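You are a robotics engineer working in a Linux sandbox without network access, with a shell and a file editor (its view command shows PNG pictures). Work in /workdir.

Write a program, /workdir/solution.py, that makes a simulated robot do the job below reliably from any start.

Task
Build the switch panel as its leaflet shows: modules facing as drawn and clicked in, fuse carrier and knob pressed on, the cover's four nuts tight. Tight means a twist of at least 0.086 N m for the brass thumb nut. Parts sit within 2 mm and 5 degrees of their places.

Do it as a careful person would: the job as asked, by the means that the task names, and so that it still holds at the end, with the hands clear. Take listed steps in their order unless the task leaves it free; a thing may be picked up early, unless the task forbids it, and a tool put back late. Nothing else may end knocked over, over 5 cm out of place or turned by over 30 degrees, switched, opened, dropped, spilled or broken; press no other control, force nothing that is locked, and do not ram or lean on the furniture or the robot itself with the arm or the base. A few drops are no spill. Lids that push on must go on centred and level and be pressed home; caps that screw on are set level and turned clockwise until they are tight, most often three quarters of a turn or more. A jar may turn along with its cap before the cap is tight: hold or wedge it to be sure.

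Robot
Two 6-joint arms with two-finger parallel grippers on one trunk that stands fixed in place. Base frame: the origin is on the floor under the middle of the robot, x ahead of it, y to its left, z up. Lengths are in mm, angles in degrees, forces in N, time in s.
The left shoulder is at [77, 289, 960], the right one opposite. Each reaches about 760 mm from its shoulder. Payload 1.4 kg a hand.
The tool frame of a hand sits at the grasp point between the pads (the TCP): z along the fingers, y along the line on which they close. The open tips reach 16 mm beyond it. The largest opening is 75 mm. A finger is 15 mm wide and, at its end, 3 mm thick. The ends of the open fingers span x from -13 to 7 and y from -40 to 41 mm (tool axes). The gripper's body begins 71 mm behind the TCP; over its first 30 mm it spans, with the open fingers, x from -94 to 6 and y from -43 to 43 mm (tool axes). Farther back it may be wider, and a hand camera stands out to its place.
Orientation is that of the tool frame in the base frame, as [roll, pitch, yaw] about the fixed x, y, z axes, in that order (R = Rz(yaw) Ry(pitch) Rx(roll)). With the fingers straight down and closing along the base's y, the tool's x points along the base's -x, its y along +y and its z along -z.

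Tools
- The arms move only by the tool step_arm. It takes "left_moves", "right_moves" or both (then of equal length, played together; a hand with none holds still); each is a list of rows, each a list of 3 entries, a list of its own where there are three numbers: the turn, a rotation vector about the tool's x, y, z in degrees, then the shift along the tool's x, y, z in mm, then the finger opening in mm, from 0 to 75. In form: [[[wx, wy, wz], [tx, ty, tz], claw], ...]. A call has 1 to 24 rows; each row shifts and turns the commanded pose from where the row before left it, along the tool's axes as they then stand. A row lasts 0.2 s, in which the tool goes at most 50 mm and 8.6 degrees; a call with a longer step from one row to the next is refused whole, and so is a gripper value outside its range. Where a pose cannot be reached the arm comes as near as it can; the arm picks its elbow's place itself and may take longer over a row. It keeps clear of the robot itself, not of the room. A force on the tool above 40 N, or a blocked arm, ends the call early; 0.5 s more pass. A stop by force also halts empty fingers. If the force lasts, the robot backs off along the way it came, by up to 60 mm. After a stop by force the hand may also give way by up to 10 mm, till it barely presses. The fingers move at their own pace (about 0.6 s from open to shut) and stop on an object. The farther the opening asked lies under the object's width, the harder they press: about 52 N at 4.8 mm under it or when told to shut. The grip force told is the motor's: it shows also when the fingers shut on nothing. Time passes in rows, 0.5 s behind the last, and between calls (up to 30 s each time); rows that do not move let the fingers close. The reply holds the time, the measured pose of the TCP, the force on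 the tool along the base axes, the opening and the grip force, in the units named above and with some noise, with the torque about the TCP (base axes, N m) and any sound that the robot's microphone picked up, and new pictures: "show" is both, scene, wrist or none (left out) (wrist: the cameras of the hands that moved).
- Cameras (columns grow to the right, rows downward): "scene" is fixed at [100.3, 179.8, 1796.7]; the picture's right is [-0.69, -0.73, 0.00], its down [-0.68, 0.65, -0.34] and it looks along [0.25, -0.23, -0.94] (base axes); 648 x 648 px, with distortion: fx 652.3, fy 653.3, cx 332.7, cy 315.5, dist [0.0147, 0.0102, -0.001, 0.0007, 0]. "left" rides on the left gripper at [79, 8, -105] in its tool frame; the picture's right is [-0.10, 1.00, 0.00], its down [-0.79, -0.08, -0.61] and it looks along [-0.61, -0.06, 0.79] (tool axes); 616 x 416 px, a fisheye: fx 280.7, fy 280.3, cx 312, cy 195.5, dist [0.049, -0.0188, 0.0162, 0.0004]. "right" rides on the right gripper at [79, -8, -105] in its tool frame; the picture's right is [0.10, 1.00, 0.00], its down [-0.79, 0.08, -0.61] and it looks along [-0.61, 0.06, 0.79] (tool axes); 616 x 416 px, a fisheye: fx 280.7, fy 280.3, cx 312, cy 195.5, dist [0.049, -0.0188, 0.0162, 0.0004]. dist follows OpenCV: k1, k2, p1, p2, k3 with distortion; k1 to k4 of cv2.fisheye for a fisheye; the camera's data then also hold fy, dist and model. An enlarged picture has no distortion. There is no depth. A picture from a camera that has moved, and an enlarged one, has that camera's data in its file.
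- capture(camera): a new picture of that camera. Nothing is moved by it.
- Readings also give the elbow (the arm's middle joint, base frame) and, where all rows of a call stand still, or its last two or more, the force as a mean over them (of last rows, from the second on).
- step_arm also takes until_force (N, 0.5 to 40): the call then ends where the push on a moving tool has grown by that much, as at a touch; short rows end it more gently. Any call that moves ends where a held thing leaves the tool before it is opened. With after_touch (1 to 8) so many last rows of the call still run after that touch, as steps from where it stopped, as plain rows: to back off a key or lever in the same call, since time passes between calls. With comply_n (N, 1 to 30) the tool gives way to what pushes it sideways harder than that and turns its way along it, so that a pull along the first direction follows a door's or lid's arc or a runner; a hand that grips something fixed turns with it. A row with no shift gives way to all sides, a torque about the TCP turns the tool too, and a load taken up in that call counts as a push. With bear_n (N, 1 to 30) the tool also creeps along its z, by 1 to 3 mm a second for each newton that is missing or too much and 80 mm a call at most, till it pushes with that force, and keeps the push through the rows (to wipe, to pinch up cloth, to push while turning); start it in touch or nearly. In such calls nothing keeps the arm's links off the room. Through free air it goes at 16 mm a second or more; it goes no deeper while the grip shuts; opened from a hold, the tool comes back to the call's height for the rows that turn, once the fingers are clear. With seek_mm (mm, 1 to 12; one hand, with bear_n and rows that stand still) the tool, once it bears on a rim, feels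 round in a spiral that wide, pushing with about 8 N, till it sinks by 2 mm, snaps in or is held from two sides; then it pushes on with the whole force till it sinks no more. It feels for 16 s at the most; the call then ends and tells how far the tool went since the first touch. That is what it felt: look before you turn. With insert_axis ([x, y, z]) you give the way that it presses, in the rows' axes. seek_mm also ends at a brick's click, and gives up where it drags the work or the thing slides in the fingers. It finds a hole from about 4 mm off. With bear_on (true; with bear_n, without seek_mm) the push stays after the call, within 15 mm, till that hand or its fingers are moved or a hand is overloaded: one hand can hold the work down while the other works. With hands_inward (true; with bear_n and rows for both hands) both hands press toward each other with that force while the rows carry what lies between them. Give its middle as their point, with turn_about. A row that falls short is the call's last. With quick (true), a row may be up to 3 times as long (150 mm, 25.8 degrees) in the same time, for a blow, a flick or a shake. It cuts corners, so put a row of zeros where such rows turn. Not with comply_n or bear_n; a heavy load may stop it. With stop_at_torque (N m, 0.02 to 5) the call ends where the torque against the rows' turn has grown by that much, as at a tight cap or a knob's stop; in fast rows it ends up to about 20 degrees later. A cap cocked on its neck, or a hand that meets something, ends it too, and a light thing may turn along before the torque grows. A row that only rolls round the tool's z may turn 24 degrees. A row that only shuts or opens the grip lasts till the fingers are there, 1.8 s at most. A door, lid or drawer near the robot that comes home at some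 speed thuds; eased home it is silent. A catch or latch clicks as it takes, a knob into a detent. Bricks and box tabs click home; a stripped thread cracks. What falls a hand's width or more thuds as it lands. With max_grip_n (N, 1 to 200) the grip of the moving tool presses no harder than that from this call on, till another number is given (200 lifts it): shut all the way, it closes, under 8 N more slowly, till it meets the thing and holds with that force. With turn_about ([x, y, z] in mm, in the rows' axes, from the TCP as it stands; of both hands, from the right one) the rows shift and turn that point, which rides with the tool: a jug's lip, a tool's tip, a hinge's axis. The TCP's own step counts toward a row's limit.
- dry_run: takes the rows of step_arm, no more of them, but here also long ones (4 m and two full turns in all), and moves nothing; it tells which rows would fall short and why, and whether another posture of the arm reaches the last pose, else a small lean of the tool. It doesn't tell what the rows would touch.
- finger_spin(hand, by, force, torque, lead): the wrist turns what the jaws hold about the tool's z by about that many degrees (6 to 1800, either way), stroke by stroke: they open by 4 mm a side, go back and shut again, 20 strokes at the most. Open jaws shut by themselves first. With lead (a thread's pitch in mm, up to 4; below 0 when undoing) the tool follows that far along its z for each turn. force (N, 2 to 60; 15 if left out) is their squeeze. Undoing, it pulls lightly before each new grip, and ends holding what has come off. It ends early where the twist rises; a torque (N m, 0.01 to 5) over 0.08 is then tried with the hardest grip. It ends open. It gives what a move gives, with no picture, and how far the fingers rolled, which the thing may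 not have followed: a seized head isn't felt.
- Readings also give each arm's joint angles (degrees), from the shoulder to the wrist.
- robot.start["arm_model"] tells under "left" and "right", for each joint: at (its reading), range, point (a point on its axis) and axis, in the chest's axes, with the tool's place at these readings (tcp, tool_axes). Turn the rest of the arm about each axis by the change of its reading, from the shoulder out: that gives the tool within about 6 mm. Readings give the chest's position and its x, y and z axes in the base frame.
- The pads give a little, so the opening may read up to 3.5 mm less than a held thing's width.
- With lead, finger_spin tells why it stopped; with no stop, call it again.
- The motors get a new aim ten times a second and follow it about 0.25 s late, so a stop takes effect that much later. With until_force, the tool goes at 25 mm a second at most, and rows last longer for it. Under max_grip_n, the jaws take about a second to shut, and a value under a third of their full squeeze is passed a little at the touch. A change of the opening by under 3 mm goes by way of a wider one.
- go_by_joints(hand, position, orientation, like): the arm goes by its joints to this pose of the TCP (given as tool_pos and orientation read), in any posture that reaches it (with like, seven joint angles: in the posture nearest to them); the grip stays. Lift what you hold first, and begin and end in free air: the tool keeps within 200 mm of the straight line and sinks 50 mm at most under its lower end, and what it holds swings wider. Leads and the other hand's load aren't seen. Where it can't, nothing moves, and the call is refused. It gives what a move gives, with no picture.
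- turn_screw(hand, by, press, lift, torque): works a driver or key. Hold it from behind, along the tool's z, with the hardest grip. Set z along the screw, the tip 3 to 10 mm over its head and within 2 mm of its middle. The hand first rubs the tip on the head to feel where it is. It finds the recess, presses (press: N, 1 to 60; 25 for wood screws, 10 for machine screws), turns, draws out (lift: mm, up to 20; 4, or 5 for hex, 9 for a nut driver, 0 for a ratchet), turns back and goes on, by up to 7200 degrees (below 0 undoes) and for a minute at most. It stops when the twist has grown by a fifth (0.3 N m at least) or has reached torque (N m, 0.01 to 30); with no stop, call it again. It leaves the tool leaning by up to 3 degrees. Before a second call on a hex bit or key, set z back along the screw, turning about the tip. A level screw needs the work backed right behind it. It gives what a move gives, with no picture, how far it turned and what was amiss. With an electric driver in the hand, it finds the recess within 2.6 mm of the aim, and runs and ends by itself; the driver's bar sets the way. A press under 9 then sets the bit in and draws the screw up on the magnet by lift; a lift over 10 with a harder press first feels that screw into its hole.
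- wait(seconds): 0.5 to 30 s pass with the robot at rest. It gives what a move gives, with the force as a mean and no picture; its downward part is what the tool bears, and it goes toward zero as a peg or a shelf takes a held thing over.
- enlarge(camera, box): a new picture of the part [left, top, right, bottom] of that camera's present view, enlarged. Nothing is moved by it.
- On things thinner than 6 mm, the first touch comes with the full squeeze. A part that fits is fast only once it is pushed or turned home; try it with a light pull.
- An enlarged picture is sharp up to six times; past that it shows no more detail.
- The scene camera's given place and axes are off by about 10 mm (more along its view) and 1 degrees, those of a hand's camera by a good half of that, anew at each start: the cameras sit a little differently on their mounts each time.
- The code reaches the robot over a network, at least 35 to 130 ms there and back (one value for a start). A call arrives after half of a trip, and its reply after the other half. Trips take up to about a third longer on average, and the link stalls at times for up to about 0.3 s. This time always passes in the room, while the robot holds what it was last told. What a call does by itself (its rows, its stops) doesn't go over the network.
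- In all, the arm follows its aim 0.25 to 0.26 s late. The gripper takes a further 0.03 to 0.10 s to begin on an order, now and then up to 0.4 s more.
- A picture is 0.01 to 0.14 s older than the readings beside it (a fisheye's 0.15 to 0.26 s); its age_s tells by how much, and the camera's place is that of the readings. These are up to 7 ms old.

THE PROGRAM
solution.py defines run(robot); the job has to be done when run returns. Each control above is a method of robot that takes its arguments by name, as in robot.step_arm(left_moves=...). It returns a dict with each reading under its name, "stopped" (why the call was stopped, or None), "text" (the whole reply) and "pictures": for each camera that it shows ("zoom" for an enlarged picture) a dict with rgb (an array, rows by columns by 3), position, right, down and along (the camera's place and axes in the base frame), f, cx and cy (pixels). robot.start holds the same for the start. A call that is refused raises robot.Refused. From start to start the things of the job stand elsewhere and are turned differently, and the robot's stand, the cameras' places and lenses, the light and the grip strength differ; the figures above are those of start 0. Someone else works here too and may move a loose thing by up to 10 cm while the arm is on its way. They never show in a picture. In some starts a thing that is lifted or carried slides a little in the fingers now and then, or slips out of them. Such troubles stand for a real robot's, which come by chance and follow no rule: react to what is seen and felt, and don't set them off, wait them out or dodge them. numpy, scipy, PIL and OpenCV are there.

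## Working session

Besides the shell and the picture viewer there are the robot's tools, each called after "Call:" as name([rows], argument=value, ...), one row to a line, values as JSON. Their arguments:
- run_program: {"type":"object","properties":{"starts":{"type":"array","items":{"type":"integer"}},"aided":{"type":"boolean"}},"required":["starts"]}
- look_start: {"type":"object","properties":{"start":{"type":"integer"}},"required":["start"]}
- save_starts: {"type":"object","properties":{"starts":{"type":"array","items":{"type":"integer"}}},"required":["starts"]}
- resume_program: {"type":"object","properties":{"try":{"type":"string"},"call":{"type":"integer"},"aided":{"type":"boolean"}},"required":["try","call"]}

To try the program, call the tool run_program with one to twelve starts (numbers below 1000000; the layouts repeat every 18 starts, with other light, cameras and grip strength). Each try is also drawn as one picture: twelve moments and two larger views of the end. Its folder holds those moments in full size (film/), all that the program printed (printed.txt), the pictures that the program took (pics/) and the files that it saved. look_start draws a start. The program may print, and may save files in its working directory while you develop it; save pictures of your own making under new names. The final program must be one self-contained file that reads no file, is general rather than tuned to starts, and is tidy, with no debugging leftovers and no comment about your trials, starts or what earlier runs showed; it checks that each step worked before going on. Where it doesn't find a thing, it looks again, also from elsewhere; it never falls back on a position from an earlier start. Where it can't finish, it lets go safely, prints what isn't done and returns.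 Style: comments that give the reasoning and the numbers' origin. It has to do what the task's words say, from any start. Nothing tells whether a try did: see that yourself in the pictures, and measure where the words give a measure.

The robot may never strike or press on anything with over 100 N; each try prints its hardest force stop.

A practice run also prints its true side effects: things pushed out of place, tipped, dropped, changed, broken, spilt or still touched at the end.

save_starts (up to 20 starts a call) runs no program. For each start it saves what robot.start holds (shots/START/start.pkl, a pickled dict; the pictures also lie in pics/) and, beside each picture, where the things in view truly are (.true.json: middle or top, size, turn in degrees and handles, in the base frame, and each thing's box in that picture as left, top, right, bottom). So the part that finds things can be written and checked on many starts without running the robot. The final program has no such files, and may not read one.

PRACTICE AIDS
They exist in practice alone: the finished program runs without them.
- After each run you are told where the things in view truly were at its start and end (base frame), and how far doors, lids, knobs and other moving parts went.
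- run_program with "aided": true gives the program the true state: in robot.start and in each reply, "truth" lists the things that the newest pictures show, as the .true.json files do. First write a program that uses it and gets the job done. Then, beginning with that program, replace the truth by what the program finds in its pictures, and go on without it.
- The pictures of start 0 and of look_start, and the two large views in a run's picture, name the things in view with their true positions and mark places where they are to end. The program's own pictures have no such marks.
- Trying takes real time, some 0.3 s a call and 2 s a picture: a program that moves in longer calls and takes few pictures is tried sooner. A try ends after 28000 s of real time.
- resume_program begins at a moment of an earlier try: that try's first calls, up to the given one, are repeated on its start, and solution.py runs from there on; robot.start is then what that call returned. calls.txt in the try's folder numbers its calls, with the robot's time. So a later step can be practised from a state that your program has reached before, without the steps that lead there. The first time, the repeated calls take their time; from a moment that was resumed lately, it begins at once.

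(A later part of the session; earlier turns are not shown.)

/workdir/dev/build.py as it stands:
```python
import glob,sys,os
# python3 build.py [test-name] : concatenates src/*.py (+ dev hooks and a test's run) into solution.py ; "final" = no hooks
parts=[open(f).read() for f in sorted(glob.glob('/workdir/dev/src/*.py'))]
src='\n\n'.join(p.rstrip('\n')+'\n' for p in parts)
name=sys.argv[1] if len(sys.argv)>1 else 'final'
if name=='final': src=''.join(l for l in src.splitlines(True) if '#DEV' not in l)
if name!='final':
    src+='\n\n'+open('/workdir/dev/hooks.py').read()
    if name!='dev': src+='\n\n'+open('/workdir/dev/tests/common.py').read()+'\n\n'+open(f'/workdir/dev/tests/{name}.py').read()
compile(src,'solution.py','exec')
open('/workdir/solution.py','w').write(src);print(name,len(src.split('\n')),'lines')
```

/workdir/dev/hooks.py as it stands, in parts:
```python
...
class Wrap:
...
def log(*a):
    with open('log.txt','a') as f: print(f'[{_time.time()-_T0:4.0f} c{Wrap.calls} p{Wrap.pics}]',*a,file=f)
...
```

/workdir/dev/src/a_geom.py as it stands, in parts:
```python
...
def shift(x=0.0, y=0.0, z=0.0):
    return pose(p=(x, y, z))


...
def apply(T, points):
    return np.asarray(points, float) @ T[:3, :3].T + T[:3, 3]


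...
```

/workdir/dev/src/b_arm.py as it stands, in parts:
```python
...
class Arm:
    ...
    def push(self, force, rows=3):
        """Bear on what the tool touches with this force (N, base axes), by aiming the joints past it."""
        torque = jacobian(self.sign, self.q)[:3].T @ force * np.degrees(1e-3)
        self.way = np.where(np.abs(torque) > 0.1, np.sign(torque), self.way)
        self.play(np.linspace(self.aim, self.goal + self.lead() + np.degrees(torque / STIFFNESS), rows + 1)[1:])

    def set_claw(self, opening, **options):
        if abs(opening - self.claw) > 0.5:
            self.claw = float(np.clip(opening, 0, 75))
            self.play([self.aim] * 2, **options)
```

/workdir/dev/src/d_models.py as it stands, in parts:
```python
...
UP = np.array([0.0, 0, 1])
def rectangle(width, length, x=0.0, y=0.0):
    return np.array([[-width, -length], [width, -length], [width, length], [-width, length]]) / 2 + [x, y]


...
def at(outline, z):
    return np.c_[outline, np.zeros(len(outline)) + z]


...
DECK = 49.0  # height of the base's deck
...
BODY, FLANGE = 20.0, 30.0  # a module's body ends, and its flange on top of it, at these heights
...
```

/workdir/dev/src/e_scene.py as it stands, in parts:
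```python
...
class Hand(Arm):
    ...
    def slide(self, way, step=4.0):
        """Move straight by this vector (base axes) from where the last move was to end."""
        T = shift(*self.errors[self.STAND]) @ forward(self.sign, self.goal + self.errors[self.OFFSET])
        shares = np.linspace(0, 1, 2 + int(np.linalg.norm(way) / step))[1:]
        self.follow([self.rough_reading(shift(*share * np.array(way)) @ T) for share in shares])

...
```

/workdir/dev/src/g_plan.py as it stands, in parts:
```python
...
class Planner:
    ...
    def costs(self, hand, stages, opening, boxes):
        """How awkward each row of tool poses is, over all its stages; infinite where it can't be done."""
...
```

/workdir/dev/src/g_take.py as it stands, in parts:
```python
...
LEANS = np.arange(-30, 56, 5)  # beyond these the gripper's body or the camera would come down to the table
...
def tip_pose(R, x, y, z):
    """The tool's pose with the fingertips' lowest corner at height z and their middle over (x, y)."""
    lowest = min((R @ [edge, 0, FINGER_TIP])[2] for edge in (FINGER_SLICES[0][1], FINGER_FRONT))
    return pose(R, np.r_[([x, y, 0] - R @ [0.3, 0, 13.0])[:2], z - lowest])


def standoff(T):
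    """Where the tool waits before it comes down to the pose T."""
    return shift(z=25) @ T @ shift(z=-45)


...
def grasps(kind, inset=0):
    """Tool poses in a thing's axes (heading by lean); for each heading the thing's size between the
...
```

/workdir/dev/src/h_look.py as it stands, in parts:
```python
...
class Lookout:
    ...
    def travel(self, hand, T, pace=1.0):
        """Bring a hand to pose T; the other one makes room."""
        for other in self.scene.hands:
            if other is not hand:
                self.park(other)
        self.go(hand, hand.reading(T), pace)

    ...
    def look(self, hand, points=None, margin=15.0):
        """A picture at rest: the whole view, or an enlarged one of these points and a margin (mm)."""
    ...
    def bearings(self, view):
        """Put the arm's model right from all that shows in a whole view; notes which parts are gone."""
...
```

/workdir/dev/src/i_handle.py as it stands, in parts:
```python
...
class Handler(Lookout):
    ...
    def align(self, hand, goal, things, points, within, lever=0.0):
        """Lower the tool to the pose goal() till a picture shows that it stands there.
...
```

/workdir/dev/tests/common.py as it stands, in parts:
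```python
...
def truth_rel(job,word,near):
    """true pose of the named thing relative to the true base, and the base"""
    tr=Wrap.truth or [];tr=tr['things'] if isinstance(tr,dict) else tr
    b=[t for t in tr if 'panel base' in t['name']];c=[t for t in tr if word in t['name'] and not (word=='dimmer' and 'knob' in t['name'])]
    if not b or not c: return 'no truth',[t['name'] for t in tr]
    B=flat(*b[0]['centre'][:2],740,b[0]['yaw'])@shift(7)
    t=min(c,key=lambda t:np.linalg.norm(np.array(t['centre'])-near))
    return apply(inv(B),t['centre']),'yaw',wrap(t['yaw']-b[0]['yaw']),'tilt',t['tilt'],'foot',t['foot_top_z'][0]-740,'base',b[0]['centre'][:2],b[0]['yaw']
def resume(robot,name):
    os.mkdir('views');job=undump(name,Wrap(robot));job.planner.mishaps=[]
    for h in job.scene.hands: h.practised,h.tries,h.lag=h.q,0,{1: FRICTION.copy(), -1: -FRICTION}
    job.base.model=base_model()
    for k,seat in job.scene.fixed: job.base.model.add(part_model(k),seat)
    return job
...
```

Call:
resume_program(try="022_start19", call=873, aided=true)

```text
start 19: the program ran to its end; ended at 1673 s after 272 calls; force stops 0; side effects: none; picture: runs/026_start19/film.png
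truly, at the start (base frame, mm): yellow switch panel base middle [431.0, 89.0, 770.0], turned -91.0 degrees; brown cover plate middle [434.0, 424.0, 754.0], turned 1.0 degrees; grey fuse base middle [582.0, -168.0, 755.0], turned -105.0 degrees; red pilot lamp module middle [306.0, -23.0, 756.0], turned 155.0 degrees; rocker switch middle [475.0, -343.0, 758.0], turned -60.0 degrees; rocker switch middle [426.0, -146.0, 758.0], turned 64.0 degrees; rocker switch middle [638.0, -177.0, 758.0], turned -180.0 degrees; rocker switch middle [608.0, -234.0, 758.0], turned -82.0 degrees; dimmer module middle [336.0, -155.0, 760.0], turned 82.0 degrees; black usb module middle [371.0, -337.0, 755.0], turned -72.0 degrees; three-pin socket module middle [312.0, -252.0, 755.0], turned 72.0 degrees; three-pin socket module middle [409.0, -215.0, 755.0], turned -52.0 degrees; three-pin socket module middle [515.0, -212.0, 755.0], turned -87.0 degrees; blue fuse carrier middle [587.0, -277.0, 751.0], turned -109.0 degrees; black dimmer knob middle [443.0, -279.0, 747.0], turned 177.0 degrees; brass thumb nut middle [275.0, 40.0, 747.0], turned -34.0 degrees
truly, at the end (base frame, mm): yellow switch panel base middle [429.0, 91.0, 770.0], turned -90.0 degrees; brown cover plate middle [428.0, 84.0, 790.0], turned -90.0 degrees; grey fuse base middle [467.0, 163.0, 783.0], turned -90.0 degrees; red pilot lamp module middle [466.0, 140.0, 784.0], turned -90.0 degrees; rocker switch middle [466.0, 118.0, 786.0], turned -90.0 degrees; rocker switch middle [466.0, 73.0, 786.0], turned -90.0 degrees; rocker switch middle [638.0, -177.0, 758.0], turned -180.0 degrees; rocker switch middle [466.0, 95.0, 786.0], turned -90.0 degrees; dimmer module middle [466.0, 16.0, 788.0], turned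 -90.0 degrees; black usb module middle [392.0, 152.0, 783.0], turned -90.0 degrees; three-pin socket module middle [392.0, 17.0, 783.0], turned -90.0 degrees; three-pin socket module middle [392.0, 62.0, 783.0], turned -90.0 degrees; three-pin socket module middle [392.0, 107.0, 783.0], turned -90.0 degrees; blue fuse carrier middle [587.0, -277.0, 751.0], turned -109.0 degrees; black dimmer knob middle [443.0, -279.0, 747.0], turned 177.0 degrees; brass thumb nut middle [363.0, 203.0, 799.0], turned -54.0 degrees
```

```bash
cd /workdir; sed -E 's/^\[[^]]*\] //; s/  +/ /g; s/\[ /[/g' runs/026_start19/log.txt | cut -c1-200; ls runs/026_start19/*.pkl
```

```text
(np.int64(11), np.int64(6)) 150
enlarge ['stopped', 'text', '2.17 times; it has an f, cx and cy of its own', 'truth', 'pictures']
0 h 4.7 5.0 miss [-1.2 0.6 1.7] yaw 69.0 ft 57.0 ([431.0, 89.0], -91.0) (17.7, 29.0, 17.7) a -148 m 0.0 [0.04] 16
1 h 4.3 4.6 miss [0.1 1.6 1.1] yaw -81.0 ft 56.0 ([431.0, 89.0], -91.0) (17.2, 28.8, 17.2) a -149 m -0.04 [0.04] 17
2 h 4.0 4.2 miss [-0.6 1.3 1. ] yaw 128.0 ft 56.0 ([431.0, 90.0], -91.0) (17.7, 27.9, 17.8) a -149 m -0.04 [0.01] 16
3 h 3.7 3.8 miss [-0.6 2.5 1.8] yaw -20.0 ft 56.0 ([431.0, 90.0], -91.0) (17.8, 28.6, 17.7) a -149 m -0.03 [0.01] 16
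4 h 3.3 3.4 miss [-1.5 1.4 1.3] yaw -170.0 ft 55.0 ([431.0, 90.0], -91.0) (16.9, 28.8, 16.9) a -149 m 0.01 [0.05] 16
5 h 3.0 3.1 miss [-0.1 1.7 1. ] yaw 39.0 ft 55.0 ([431.0, 90.0], -91.0) (17.5, 28.0, 17.6) a -148 m 0.0 [0.02] 16
6 h 2.7 2.6 miss [0.4 1.5 1.1] yaw -110.0 ft 55.0 ([431.0, 90.0], -91.0) (18.0, 28.9, 18.0) a -148 m -0.04 [0.04] 17
7 h 2.4 2.3 miss [0.4 1.6 1.6] yaw 100.0 ft 54.0 ([431.0, 90.0], -91.0) (17.0, 28.8, 17.0) a -148 m -0.05 [0.04] 16
8 h 2.0 1.9 miss [-0.8 3.4 1.2] yaw -51.0 ft 54.0 ([431.0, 90.0], -91.0) (17.6, 26.7, 17.5) a -149 m -0.02 [0.02] 16
9 h 1.7 1.6 miss [-0.5 1.9 1.1] yaw 161.0 ft 54.0 ([430.0, 90.0], -91.0) (18.0, 28.6, 18.0) a -149 m -0.03 [0.06] 16
10 h 1.4 1.3 miss [-1.6 1.7 1. ] yaw 11.0 ft 53.0 ([430.0, 90.0], -91.0) (17.1, 28.6, 16.8) a -149 m -0.01 [0.04] 16
11 h 1.0 0.8 miss [-1.1 1.4 0.6] yaw -141.0 ft 53.0 ([430.0, 90.0], -91.0) (17.6, 28.5, 17.6) a -149 m -0.05 [0.06] 16
12 h 0.7 0.6 miss [-0.4 2.2 0.8] yaw 70.0 ft 53.0 ([430.0, 90.0], -91.0) (18.0, 28.5, 17.9) a -148 m 0.02 [0.02] 16
13 h 0.4 0.3 miss [0.1 1.7 1.3] yaw -81.0 ft 52.0 ([430.0, 90.0], -91.0) (16.9, 28.7, 16.9) a -149 m -0.05 [0.02] 16
STOPPED step_arm stopped in row 9 (left hand): the torque grew by the amount asked; the commanded pose is now the measured one
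14 h 0.2 -0.1 miss [-0.3 1.8 0.4] yaw 129.0 ft 52.0 ([430.0, 90.0], -91.0) (17.8, 28.9, 17.2) a -63 m -0.06 [-0.05, -0.07, -0.04, -0.08] 18
15 h 0.2 -0.1 miss [-1. 1.5 1.3] yaw 82.0 ft 52.0 ([430.0, 90.0], -91.0) (18.0, 15.9, 17.3) a -19 m -0.06 [0.18, 0.17, 0.16, 0.1] 14
16 h 0.2 -0.1 miss [-0.5 1.8 1.1] yaw 81.0 ft 52.0 ([430.0, 90.0], -90.0) (17.6, 22.4, 16.9) a -18 m -0.04 [0.22, 0.18, 0.14, 0.15] 13
17 h 0.1 -0.1 miss [-1.9 1.6 0.8] yaw 80.0 ft 52.0 ([430.0, 90.0], -90.0) (17.9, 32.7, 16.9) a -18 m -0.03 [0.23, 0.18, 0.16, 0.11] 13
18 h 0.1 -0.2 miss [-2.2 1.5 0.8] yaw 79.0 ft 52.0 ([430.0, 90.0], -90.0) (17.8, 40.7, 16.5) a -19 m -0.05 [0.16, 0.18, 0.16, 0.11] 13
19 h 0.0 -0.2 miss [-2.6 1.2 1.7] yaw 78.0 ft 52.0 ([430.0, 90.0], -90.0) (17.5, 59.1, 17.5) a -17 m -0.04 [0.5, 0.37, 0.28, 0.24] 12
OUT OF STEP [-0.18 0.03 0.27 0.42 0.32 4.4 ] time: 1597.2
left_tool_pos: [362.9, 201.6, 810.7]
left_orientation: [177.8, 2.9, -121.8]
left_wrist_force: [-4.6, 0.3, 1.1]
left_moment: [0.02, -0.26, 0.72]
left_grip_width: 17.4
left_grasp_force: 59.3
left_joint angles: [12.3, 24.8, 0.0, 114.5, 41.8, 93.5, 70.7]
left_elbow: [187.3, 271.5, 1199.2]
r
20 h 0.0 -0.3 miss [-1.1 1.1 0.6] yaw 63.0 ft 52.0 ([429.0, 90.0], -90.0) (17.3, 58.5, 17.4) a -15 m 0.03 [0.72, 0.62, 0.5, 0.46] 13
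OUT OF STEP [-0.29 0.03 0.28 0.45 0.2 4.51] time: 1610.6
left_tool_pos: [362.9, 202.0, 810.7]
left_orientation: [177.8, 2.8, -121.5]
left_wrist_force: [-4.5, 0.4, 0.4]
left_moment: [0.0, -0.38, 0.75]
left_grip_width: 17.3
left_grasp_force: 58.5
left_joint angles: [12.2, 24.8, 0.0, 114.5, 41.8, 93.4, 70.8]
left_elbow: [186.6, 270.2, 1200.0]
ri
21 h 0.0 -0.2 miss [-1. 1.5 1. ] yaw 47.0 ft 52.0 ([429.0, 91.0], -90.0) (17.2, 58.7, 17.3) a -15 m -0.05 [0.75, 0.69, 0.56, 0.49] 13
OUT OF STEP [-0.27 -0.2 0.44 0.38 0.48 4.91] time: 1623.9
left_tool_pos: [363.2, 202.8, 811.3]
left_orientation: [177.9, 3.1, -121.1]
left_wrist_force: [-3.8, 0.6, 1.7]
left_moment: [0.13, -0.21, 0.82]
left_grip_width: 16.9
left_grasp_force: 58.7
left_joint angles: [12.2, 24.6, 0.0, 114.7, 41.7, 93.7, 71.2]
left_elbow: [190.3, 277.6, 1202.0]
r
22 h 0.0 -0.2 miss [-0.7 1.3 0.7] yaw 43.0 ft 52.0 ([429.0, 91.0], -90.0) (17.5, 59.1, 16.9) a -15 m -0.03 [0.82, 0.69, 0.59, 0.51] 13
OUT OF STEP [-0.28 0.05 0.31 0.25 0.46 4. ] time: 1637.2
left_tool_pos: [363.1, 203.0, 810.4]
left_orientation: [177.8, 3.2, -122.0]
left_wrist_force: [-5.0, 1.4, 1.1]
left_moment: [0.0, -0.35, 0.71]
left_grip_width: 16.5
left_grasp_force: 59.1
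left_joint angles: [12.2, 24.8, 0.0, 114.6, 41.6, 93.7, 70.3]
left_elbow: [187.9, 272.0, 1201.9]
ri
23 h 0.0 -0.3 miss [-1.2 0.9 0.7] yaw 40.0 ft 52.0 ([429.0, 91.0], -90.0) (17.5, 58.8, 16.5) a -16 m -0.05 [0.71, 0.61, 0.52, 0.44] 13
OUT OF STEP [-0.32 -0.03 0.54 -0.11 0.39 3.4 ] time: 1650.6
left_tool_pos: [363.0, 203.4, 810.0]
left_orientation: [178.0, 3.1, -122.5]
left_wrist_force: [-4.0, 1.2, -0.8]
left_moment: [-0.02, -0.27, 0.62]
left_grip_width: 16.5
left_grasp_force: 59.3
left_joint angles: [12.2, 24.7, 0.0, 114.8, 41.2, 93.6, 69.7]
left_elbow: [186.1, 273.2, 1199.7]
24 h 0.0 -0.3 miss [-0.9 2.4 1.7] yaw 38.0 ft 52.0 ([429.0, 91.0], -90.0) (17.5, 59.3, 16.5) a -16 m -0.05 [0.62, 0.55, 0.49, 0.4] 13
25 h 0.0 -0.3 miss [-1.5 1.2 0.5] yaw 37.0 ft 52.0 ([429.0, 91.0], -90.0) (17.6, 59.3, 16.5) a -17 m -0.04 [0.52, 0.46, 0.42, 0.39] 13
runs/026_start19/job_146.pkl
```

```bash
cd /workdir; grep -h -i -E "HEARD|click|thud" runs/*/log.txt runs/*/printed.txt | cut -c1-200 | sort | uniq -c | head; grep -B1 -A3 -E "offset" runs/019_start27/log.txt | grep offset | head -12 | sed -E 's/^\[[^]]*\] //; s/  +/ /g; s/\[ /[/g'
```

```text
      1 [ 103 c57 p15] HEARD heard: thud
offset [-0.19 0.63 12.52 0.67 0.01 -0.41] short [-0.4 0.23 4.27] [-0.2 -0.8 4.5] tilt 0 foot 41.0
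offset [-0.39 0.37 12.81 -3.8 0.93 -0.26] short [-0.99 0.38 -1.04] [3.2 2.8 -0.1] tilt 4 foot 39.0
offset [-0.02 0.02 0.04 -0.15 -0.01 0.1 ] short [-3.13 -0.48 -5.96] [0.2 0.2 -1.6] tilt 0 foot 28.0
offset [-0.17 -0.18 8.02 -0.1 -0.36 -0.02] short [-0.19 0.75 0.01] [0.8 -1.2 0.6] tilt 1 foot 36.0
offset [0.11 -0.25 1.79 -0.28 0.2 -0.21] short [-1.14 -0.36 -1.9 ] [2.8 1.3 -0.7] tilt 0 foot 29.0
offset [0.28 0.02 0.52 -0.24 -0.02 -0.03] short [-1.62 -1.65 -5.08] [0.1 0.8 -1.3] tilt 0 foot 28.0
offset [0.06 0.36 9.85 0.14 -0.64 -0.01] short [0.32 0.87 1.73] [1.1 0.9 1.7] tilt 1 foot 37.0
offset [0.26 0.21 1.75 -0.09 0.09 -0.2 ] short [-1.55 -1.02 -2.29] [0.6 1.2 -1.4] tilt 0 foot 29.0
offset [0.24 -0.02 0.46 -0.16 -0.01 -0.34] short [-2.07 -1.26 -5.38] [0.9 0.3 -1.5] tilt 0 foot 28.0
offset [0.2 -0.54 7.87 -0.06 -0.16 -0.01] short [-0.35 0.53 0.19] [-0.3 0.4 0.6] tilt 1 foot 36.0
offset [0.38 -0.43 1.63 -0.37 0.05 -0.02] short [-1.65 -0.72 -2.83] [-0.5 -0.9 -0.8] tilt 0 foot 29.0
offset [0.08 -0.04 0.34 -0.23 0.19 -0.39] short [-2.82 -1.1 -5.16] [-0.4 -0.5 -2.3] tilt 0 foot 28.0
```

```bash
cd /workdir/dev; cat > tests/pull.py <<'E'
def run(robot):
    job=resume(robot,'../019_start19/job_808.pkl');sc=job.scene;hand=job.right;P=job.planner
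    seat=shift(11.25,37,DECK-BODY);G=grasps('rocker')[0]
    T=lambda: job.base.T@seat@G[0,9] if (job.base.T@G[0,9])[0,2]>0 else job.base.T@seat@G[2,9]
    c=P.costs(hand,[job.base.T@seat@G],55,[]);k=0 if c[0].min()<c[2].min() else 2;l=(c[k]+(LEANS/24)**2).argmin();log(k,LEANS[l],c[k,l])
    G1=G[1 if c[1].min()<c[3].min() else 3,10]
    hand=job.left;c=P.costs(hand,[job.base.T@seat@G],55,[]);k=0 if c[0].min()<c[2].min() else 2;l=(c[k]+(LEANS/24)**2).argmin();log(k,LEANS[l],c[k,l])
    T=lambda: job.base.T@seat@G[k,l];pts=lambda: apply(job.base.T@seat,at(rectangle(40,50),30))
    def tell(s): job.look(hand,pts(),20);log(s,hand.short,hand.force,hand.width,*truth_rel(job,'rocker',(job.base.T@seat)[:3,3]+[0,0,15]),[t['foot_top_z'] for t in Wrap.truth if 'panel' in t['name']])
    hand.set_claw(56);job.travel(hand,standoff(T()));job.bearings(job.look(hand))
    high=job.align(hand,lambda: shift(z=16)@T(),[job.base],pts,1.5);hand.slide((0,0,-16-high));hand.set_claw(0);tell('shut')
    for _ in range(5): hand.slide((0,0,4));tell('up')
    hand.slide((0,0,-20));hand.set_claw(54);hand.slide((0,0,25));tell('free')
    R=hand.T[:3,:3];hand.set_claw(4)
    high=job.align(hand,lambda: tip_pose(R,*apply(job.base.T@seat,(0,-12,42))),[job.base],pts,1.5);hand.slide((0,0,-7-high));hand.push(-15*UP);tell('press');hand.push(0*UP);hand.slide((0,0,25));tell('after')
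E
python3 build.py pull
```

```text
pull 1855 lines
```

Call:
resume_program(try="019_start19", call=808, aided=true)

```text
start 19: the program ran to its end; ended at 1242 s after 50 calls; force stops 0; side effects: none; picture: runs/027_start19/film.png
truly, at the start (base frame, mm): yellow switch panel base middle [431.0, 89.0, 770.0], turned -91.0 degrees; brown cover plate middle [434.0, 424.0, 754.0], turned 1.0 degrees; grey fuse base middle [582.0, -168.0, 755.0], turned -105.0 degrees; red pilot lamp module middle [306.0, -23.0, 756.0], turned 155.0 degrees; rocker switch middle [475.0, -343.0, 758.0], turned -60.0 degrees; rocker switch middle [426.0, -146.0, 758.0], turned 64.0 degrees; rocker switch middle [638.0, -177.0, 758.0], turned -180.0 degrees; rocker switch middle [608.0, -234.0, 758.0], turned -82.0 degrees; dimmer module middle [336.0, -155.0, 760.0], turned 82.0 degrees; black usb module middle [371.0, -337.0, 755.0], turned -72.0 degrees; three-pin socket module middle [312.0, -252.0, 755.0], turned 72.0 degrees; three-pin socket module middle [409.0, -215.0, 755.0], turned -52.0 degrees; three-pin socket module middle [515.0, -212.0, 755.0], turned -87.0 degrees; blue fuse carrier middle [587.0, -277.0, 751.0], turned -109.0 degrees; black dimmer knob middle [443.0, -279.0, 747.0], turned 177.0 degrees; brass thumb nut middle [275.0, 40.0, 747.0], turned -34.0 degrees
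truly, at the end (base frame, mm): yellow switch panel base middle [431.0, 89.0, 770.0], turned -91.0 degrees; brown cover plate middle [434.0, 424.0, 754.0], turned 1.0 degrees; grey fuse base middle [470.0, 160.0, 783.0], turned -91.0 degrees; red pilot lamp module middle [469.0, 138.0, 784.0], turned -91.0 degrees; rocker switch middle [469.0, 115.0, 786.0], turned -91.0 degrees; rocker switch middle [468.0, 70.0, 786.0], turned -91.0 degrees; rocker switch middle [638.0, -177.0, 758.0], turned -180.0 degrees; rocker switch middle [469.0, 93.0, 786.0], turned -91.0 degrees; dimmer module middle [467.0, 14.0, 788.0], turned -91.0 degrees; black usb module middle [396.0, 151.0, 783.0], turned -91.0 degrees; three-pin socket module middle [393.0, 16.0, 783.0], turned -91.0 degrees; three-pin socket module middle [394.0, 61.0, 783.0], turned -91.0 degrees; three-pin socket module middle [395.0, 106.0, 783.0], turned -91.0 degrees; blue fuse carrier middle [587.0, -277.0, 751.0], turned -109.0 degrees; black dimmer knob middle [443.0, -279.0, 747.0], turned 177.0 degrees; brass thumb nut middle [275.0, 40.0, 747.0], turned -34.0 degrees
```

```bash
cd /workdir; dev/lg 27_19; ls runs/027_start19/views | sort -n | tail -2
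```

```text
0 2 25 0.0001402221163186757
0 0 0 0.027967251125985935
2 align [0.6 1.51 2.1 ] [-0.13 -0.15 0.09] short [0.06 -0.29 1.58]
3 align [1.05 0.18 1.33] [-0.14 -0.11 -0.03] short [0.96 -0.01 1.25]
4 shut [-0.03 0.69 -1.05] [0.4 0.7 3.7] 43.9 [11.35 37.33 46. ] yaw 0.0 tilt 0 foot 28.0 base [431.0, 89.0] -91.0 [[740.0, 801.0]]
5 up [-0.68 1.07 -3.57] [-5. 4.8 -7.6] 43.9 [11.35 37.33 46. ] yaw 0.0 tilt 0 foot 28.0 base [431.0, 89.0] -91.0 [[740.0, 801.0]]
6 up [0.17 0.69 0.46] [3.7 -2.5 -0.5] 43.9 [11.35 37.33 54. ] yaw 0.0 tilt 0 foot 36.0 base [431.0, 89.0] -91.0 [[740.0, 801.0]]
7 up [-0.35 0.77 -3.05] [2.3 0.1 -1.4] 43.9 [11.35 37.33 54. ] yaw 0.0 tilt 0 foot 37.0 base [431.0, 89.0] -91.0 [[740.0, 801.0]]
8 up [-0.52 0.72 -6.14] [1.5 1.2 -2.2] 43.9 [11.35 37.33 55. ] yaw 0.0 tilt 0 foot 37.0 base [431.0, 89.0] -91.0 [[740.0, 801.0]]
9 up [-0.31 0.14 -5.26] [2. -1.1 -2.2] 43.9 [11.35 37.33 60. ] yaw 0.0 tilt 0 foot 42.0 base [431.0, 89.0] -91.0 [[740.0, 801.0]]
10 free [-1.74 1.75 -5.61] [0.2 0. -1.9] 53.9 [11.35 37.33 47. ] yaw 0.0 tilt 0 foot 29.0 base [431.0, 89.0] -91.0 [[740.0, 801.0]]
11 align [-0.13 0.7 -0.33] [-0.01 0.16 0.14] short [-0.24 0.25 -0.43]
12 press [-1.48 -0.09 -2.83] [1.1 1.4 17.9] 3.6 [11.35 37.33 46. ] yaw 1.0 tilt 0 foot 28.0 base [431.0, 89.0] -91.0 [[740.0, 801.0]]
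13 after [-2.59 0.83 -4.71] [0.3 0. -1.6] 3.6 [11.35 37.33 46. ] yaw 0.0 tilt 0 foot 28.0 base [431.0, 89.0] -91.0 [[740.0, 801.0]]
13.jpg
13.pkl
```

```bash
cd /workdir/dev; wc -l src/*.py hooks.py tests/*.py; cat src/a_geom.py src/b_arm.py
```

```text
    80 src/a_geom.py
   188 src/b_arm.py
   195 src/c_vision.py
   216 src/d_models.py
   273 src/e_scene.py
   153 src/f_find.py
   177 src/g_plan.py
   159 src/g_take.py
   145 src/h_look.py
   128 src/i_handle.py
    27 src/j_job.py
    45 hooks.py
    28 tests/c1.py
    27 tests/common.py
     8 tests/look.py
    34 tests/n1.py
    42 tests/p1.py
    13 tests/p2.py
    15 tests/pull.py
    31 tests/servo.py
    15 tests/survey.py
  1999 total
import dataclasses
import functools
import itertools

import cv2
import numpy as np
from scipy.spatial import ConvexHull
from scipy.spatial.transform import Rotation

# ----------------------------------------------------------------------------------------------
# Poses (4 x 4 matrices; mm and degrees throughout)
# ----------------------------------------------------------------------------------------------

DOWN = np.diag([-1.0, 1.0, -1.0])  # the tool's axes with the fingers down, closing along y


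def turn(axis, degrees):
    """Rotation about the axis 'x', 'y' or 'z'."""
    c, s = np.cos(np.radians(degrees)), np.sin(np.radians(degrees))
    return np.array({"x": [[1, 0, 0], [0, c, -s], [0, s, c]],
                     "y": [[c, 0, s], [0, 1, 0], [-s, 0, c]],
                     "z": [[c, -s, 0], [s, c, 0], [0, 0, 1]]}[axis])


def rotvec(R):
    return np.degrees(cv2.Rodrigues(np.ascontiguousarray(R[:3, :3]))[0][:, 0])


def from_rotvec(w):
    return cv2.Rodrigues(np.radians(np.asarray(w, float)))[0]


def pose(R=None, p=(0, 0, 0)):
    T = np.eye(4)
    if R is not None:
        T[:3, :3] = R
    T[:3, 3] = p
    return T


def shift(x=0.0, y=0.0, z=0.0):
    return pose(p=(x, y, z))


def flat(x, y, z, yaw):
    """An upright pose."""
    return pose(turn("z", yaw), (x, y, z))


def inv(T):
    return pose(T[:3, :3].T, -T[:3, :3].T @ T[:3, 3])


def apply(T, points):
    return np.asarray(points, float) @ T[:3, :3].T + T[:3, 3]


def twist(T):
    """A pose as six numbers: shift, then rotation vector."""
    return np.r_[T[:3, 3], rotvec(T)]


def untwist(v):
    return pose(from_rotvec(v[3:]), v[:3])


def yaw_of(T):
    return np.degrees(np.arctan2(T[1, 0] - T[0, 1], T[0, 0] + T[1, 1]))


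def tilt_of(T):
    return np.degrees(np.arccos(np.clip(T[2, 2], -1, 1)))


def wrap(angle, period=360.0):
    return (angle + period / 2) % period - period / 2


def unit(v):
    return v / (np.linalg.norm(v, axis=-1, keepdims=True) + 1e-12)
# ----------------------------------------------------------------------------------------------
# The arms
# ----------------------------------------------------------------------------------------------

# Six joints (the readings' third angle is a dummy): shoulder turn, shoulder lift, elbow, wrist
# pitch, wrist swing, roll. Ranges and link lengths are those of robot.start["arm_model"].
JOINT_LOW = np.array([-148.0, -88, 20, -88, 2, -118])  # the elbow is kept short of straight (14)
JOINT_HIGH = np.array([173.0, 118, 175, 88, 178, 118])
UPPER_ARM, FOREARM, WRIST, HAND = 264.0, np.array([245.0, 0, 60]), 74.0, np.array([-44, 0, -166.3])
# How far a moving joint trails its aim (friction), and how far the link trails the motor (play).
FRICTION = np.array([0.4, 1.2, 0.7, 0.5, 0.6, 0.65])
PLAY = np.array([0.22, 0.0, 0.0, 0.5, 0.3, 0.85])
STIFFNESS = np.array([80.0, 80, 80, 10, 10, 10])  # N m a radian, from pressing on the table


def turns(axis, degrees):
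    """Poses that turn about the axis 0, 1 or 2, for an array of angles."""
    a = np.radians(degrees)
    T = np.zeros(np.shape(a) + (4, 4))
    i, j = (axis + 1) % 3, (axis + 2) % 3
    T[..., axis, axis] = T[..., 3, 3] = 1
    T[..., i, i] = T[..., j, j] = np.cos(a)
    T[..., j, i] = np.sin(a)
    T[..., i, j] = -T[..., j, i]
    return T


def links(sign, q):
    """Poses of elbow, wrist pitch, wrist swing and tool; sign is 1 for the right arm, -1 for the left."""
    q = np.moveaxis(np.asarray(q, float), -1, 0)
    upper = shift(60, -300 * sign, 960) @ turns(2, sign * q[0]) @ shift(20) @ turns(1, q[1])
    elbow = upper @ shift(z=UPPER_ARM) @ turns(1, q[2] - 90)
    pitch = elbow @ shift(*FOREARM) @ turns(1, q[3] - 90)
    swing = pitch @ shift(z=-WRIST) @ turns(0, -sign * (q[4] - 90))
    return elbow, pitch, swing, swing @ turns(2, -sign * q[5]) @ pose(DOWN, HAND)


def forward(sign, q):
    return links(sign, q)[-1]


def backward(sign, T):
    """Joint angles for tool poses; NaN where the arm is too short."""
    R = T[..., :3, :3] @ DOWN
    wrist = T[..., :3, 3] - R @ HAND - [60, -300 * sign, 960]
    azimuth = np.degrees(np.arctan2(wrist[..., 1], wrist[..., 0]))
    M = turns(2, -azimuth)[..., :3, :3] @ R
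    pitch = np.arctan2(M[..., 0, 2], M[..., 2, 2])
    swing = np.degrees(np.arcsin(np.clip(M[..., 1, 2], -1, 1)))
    roll = np.degrees(np.arctan2(M[..., 1, 0], M[..., 1, 1]))
    out = np.hypot(wrist[..., 0], wrist[..., 1]) - 20 + WRIST * np.sin(pitch)
    up = wrist[..., 2] + WRIST * np.cos(pitch)
    lower = np.linalg.norm(FOREARM)
    cos = (out ** 2 + up ** 2 - UPPER_ARM ** 2 - lower ** 2) / (2 * UPPER_ARM * lower)
    bend = np.arccos(np.where(np.abs(cos) < 1, cos, np.nan))
    lift = np.degrees(np.arctan2(out, up) - np.arctan2(lower * np.sin(bend), UPPER_ARM + lower * np.cos(bend)))
    elbow = np.degrees(bend + np.arctan2(FOREARM[2], FOREARM[0]))
    return np.stack([sign * azimuth, lift, elbow, np.degrees(pitch) - lift - elbow + 180,
                     90 + sign * swing, -sign * roll], -1)


def spare(q):
    """Degrees left to the nearest joint limit (negative beyond it)."""
    return np.nan_to_num(np.minimum(q - JOINT_LOW, JOINT_HIGH - q).min(-1), nan=-99.0)


def jacobian(sign, q):
    """Shift (mm) and turn (degrees) of the tool, in the base's axes, for a degree of each joint."""
    T = forward(sign, q + np.r_[np.zeros((1, 6)), 0.01 * np.eye(6)])
    S = T[1:, :3, :3] @ T[0, :3, :3].T
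    return 100 * np.c_[T[1:, :3, 3] - T[0, :3, 3], np.degrees(S[:, [2, 0, 1], [1, 2, 0]])].T


class Trouble(Exception):
    """A step did not work out; the caller may try it again in another way."""


class Arm:
    """Drives one arm in terms of its joint readings.

    The rows of step_arm add up on the commanded pose, so the joint angles of that pose (the aim)
    are kept here. A joint comes to rest short of its aim by its friction; that lag is learnt for
    both directions and added to the aim.
    """

    def __init__(self, robot, side):
        self.robot, self.side, self.sign = robot, side, 1 if side == "right" else -1
        self.note(robot.start)
        self.lose_step()
        self.claw, self.heard = min(75.0, self.width), ""
        self.sense = np.zeros(6)  # at which end of its play each joint stands
        self.lag, self.practised, self.tries = {1: FRICTION.copy(), -1: -FRICTION}, self.q, 0

    def note(self, reply):
        def reading(name):
            return np.array(reply[f"{self.side}_{name}"], float)

        self.reply, self.force = reply, reading("wrist_force")
        self.width, self.squeeze = float(reading("grip_width")), float(reading("grasp_force"))
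        # The angles are rounded to 0.1 degrees; the tool's position tells them more finely.
        q = np.delete(reading("joint angles"), 2)
        J = jacobian(self.sign, q)[:3]
        self.q = q + J.T @ np.linalg.solve(J @ J.T + 4 * np.eye(3), reading("tool_pos") - forward(self.sign, q)[:3, 3])

    def lose_step(self):
        """The commanded pose now lies somewhere near where the arm stands."""
        self.aim, self.goal, self.way, self.in_step = self.q.copy(), self.q.copy(), np.zeros(6), False

    def fall_in_step(self):
        """Make sure of the commanded pose; only go_by_joints sets it outright. For free air."""
        q = np.clip(self.aim, JOINT_LOW - [0, 0, 4, 0, 0, 0], JOINT_HIGH)
        T = forward(self.sign, q)
        try:
            self.note(self.robot.go_by_joints(
                hand=self.side, position=T[:3, 3].tolist(), like=np.insert(q, 2, 0).tolist(),
                orientation=Rotation.from_matrix(T[:3, :3]).as_euler("xyz", degrees=True).tolist()))
            self.aim, self.in_step = q, True
        except self.robot.Refused as refusal:
            log("REFUSED", refusal)  #DEV
            pass

    def play(self, aims, pace=1.0, **options):
        """Lead the aim through these joint angles; pace is the share of the longest row allowed."""
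        steps, last = [], self.aim
        for aim in np.clip(aims, JOINT_LOW - [0, 0, 4, 0, 0, 0], JOINT_HIGH):
            for count in itertools.count(1):
                between = np.linspace(last, aim, count + 1)
                T = forward(self.sign, between)
                rows = np.array([twist(inv(a) @ b) for a, b in zip(T, T[1:])])
                if (np.linalg.norm(rows.reshape(-1, 2, 3), axis=2) < pace * np.array([48, 8.3])).all():
                    break
            steps += zip(between[1:], rows)
            last = aim
        for first in range(0, len(steps), 24):
            part = steps[first:first + 24]
            rows = [[row[3:].tolist(), row[:3].tolist(), self.claw] for _, row in part]
            self.note(self.robot.step_arm(**{self.side + "_moves": rows}, **options, **({"quick": True} if pace > 1 else {})))
            self.aim = part[-1][0]
            self.heard += self.reply["text"]
            if self.reply["stopped"]:
                self.lose_step()
                raise Trouble(f"the {self.side} arm was stopped: {self.reply['stopped']}")

    def lead(self):
        return np.where(self.way > 0, self.lag[1], self.lag[-1]) * np.abs(self.way)

    def follow(self, path, pace=1.0, **options):
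        """Go through these joint readings, each joint aimed ahead by its lag."""
        if np.isnan(path).any():
            raise Trouble(f"a path is out of the {self.side} arm's reach")
        aims = []
        for q in path:
            step = q - self.goal
            way = np.where(np.abs(step) > 0.06, np.sign(step), self.way)
            if (way != self.way).any():  # take up the friction first, so that all joints start together
                self.way = way
                aims.append(self.goal + self.lead())
            self.goal, self.sense = q, np.clip(self.sense + step / (PLAY + 0.1), -1, 1)
            aims.append(q + self.lead())
        self.play(aims, pace, **options)
        # The robot does not follow toward its own body or past its reach, and forgets that part of the way.
        if (np.abs(self.q - self.goal) > FRICTION + 2.5).any():
            log("OUT OF STEP", self.q - self.goal, self.reply["text"][:300])  #DEV
            self.lose_step()
            raise Trouble(f"the {self.side} arm fell short")

    def learn(self):
        """After a free move: what the joints fell short by is added to their lag.

        They stick and slip by some 0.2 degrees, so the more tries at one place, the less each counts.
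        """
        self.tries = 1 + self.tries * (np.abs(self.goal - self.practised).max() < 5)
        self.practised = self.goal.copy()
        share = max(0.3, 1 / (0.35 + self.tries))
        lag = np.clip((self.lead() + share * (self.goal - self.q)) * self.way, -0.6, 2 * FRICTION + 1)
        for way in (1, -1):
            self.lag[way] = np.where(self.way == way, way * lag, self.lag[way])

    def push(self, force, rows=3):
        """Bear on what the tool touches with this force (N, base axes), by aiming the joints past it."""
        torque = jacobian(self.sign, self.q)[:3].T @ force * np.degrees(1e-3)
        self.way = np.where(np.abs(torque) > 0.1, np.sign(torque), self.way)
        self.play(np.linspace(self.aim, self.goal + self.lead() + np.degrees(torque / STIFFNESS), rows + 1)[1:])

    def set_claw(self, opening, **options):
        if abs(opening - self.claw) > 0.5:
            self.claw = float(np.clip(opening, 0, 75))
            self.play([self.aim] * 2, **options)
```

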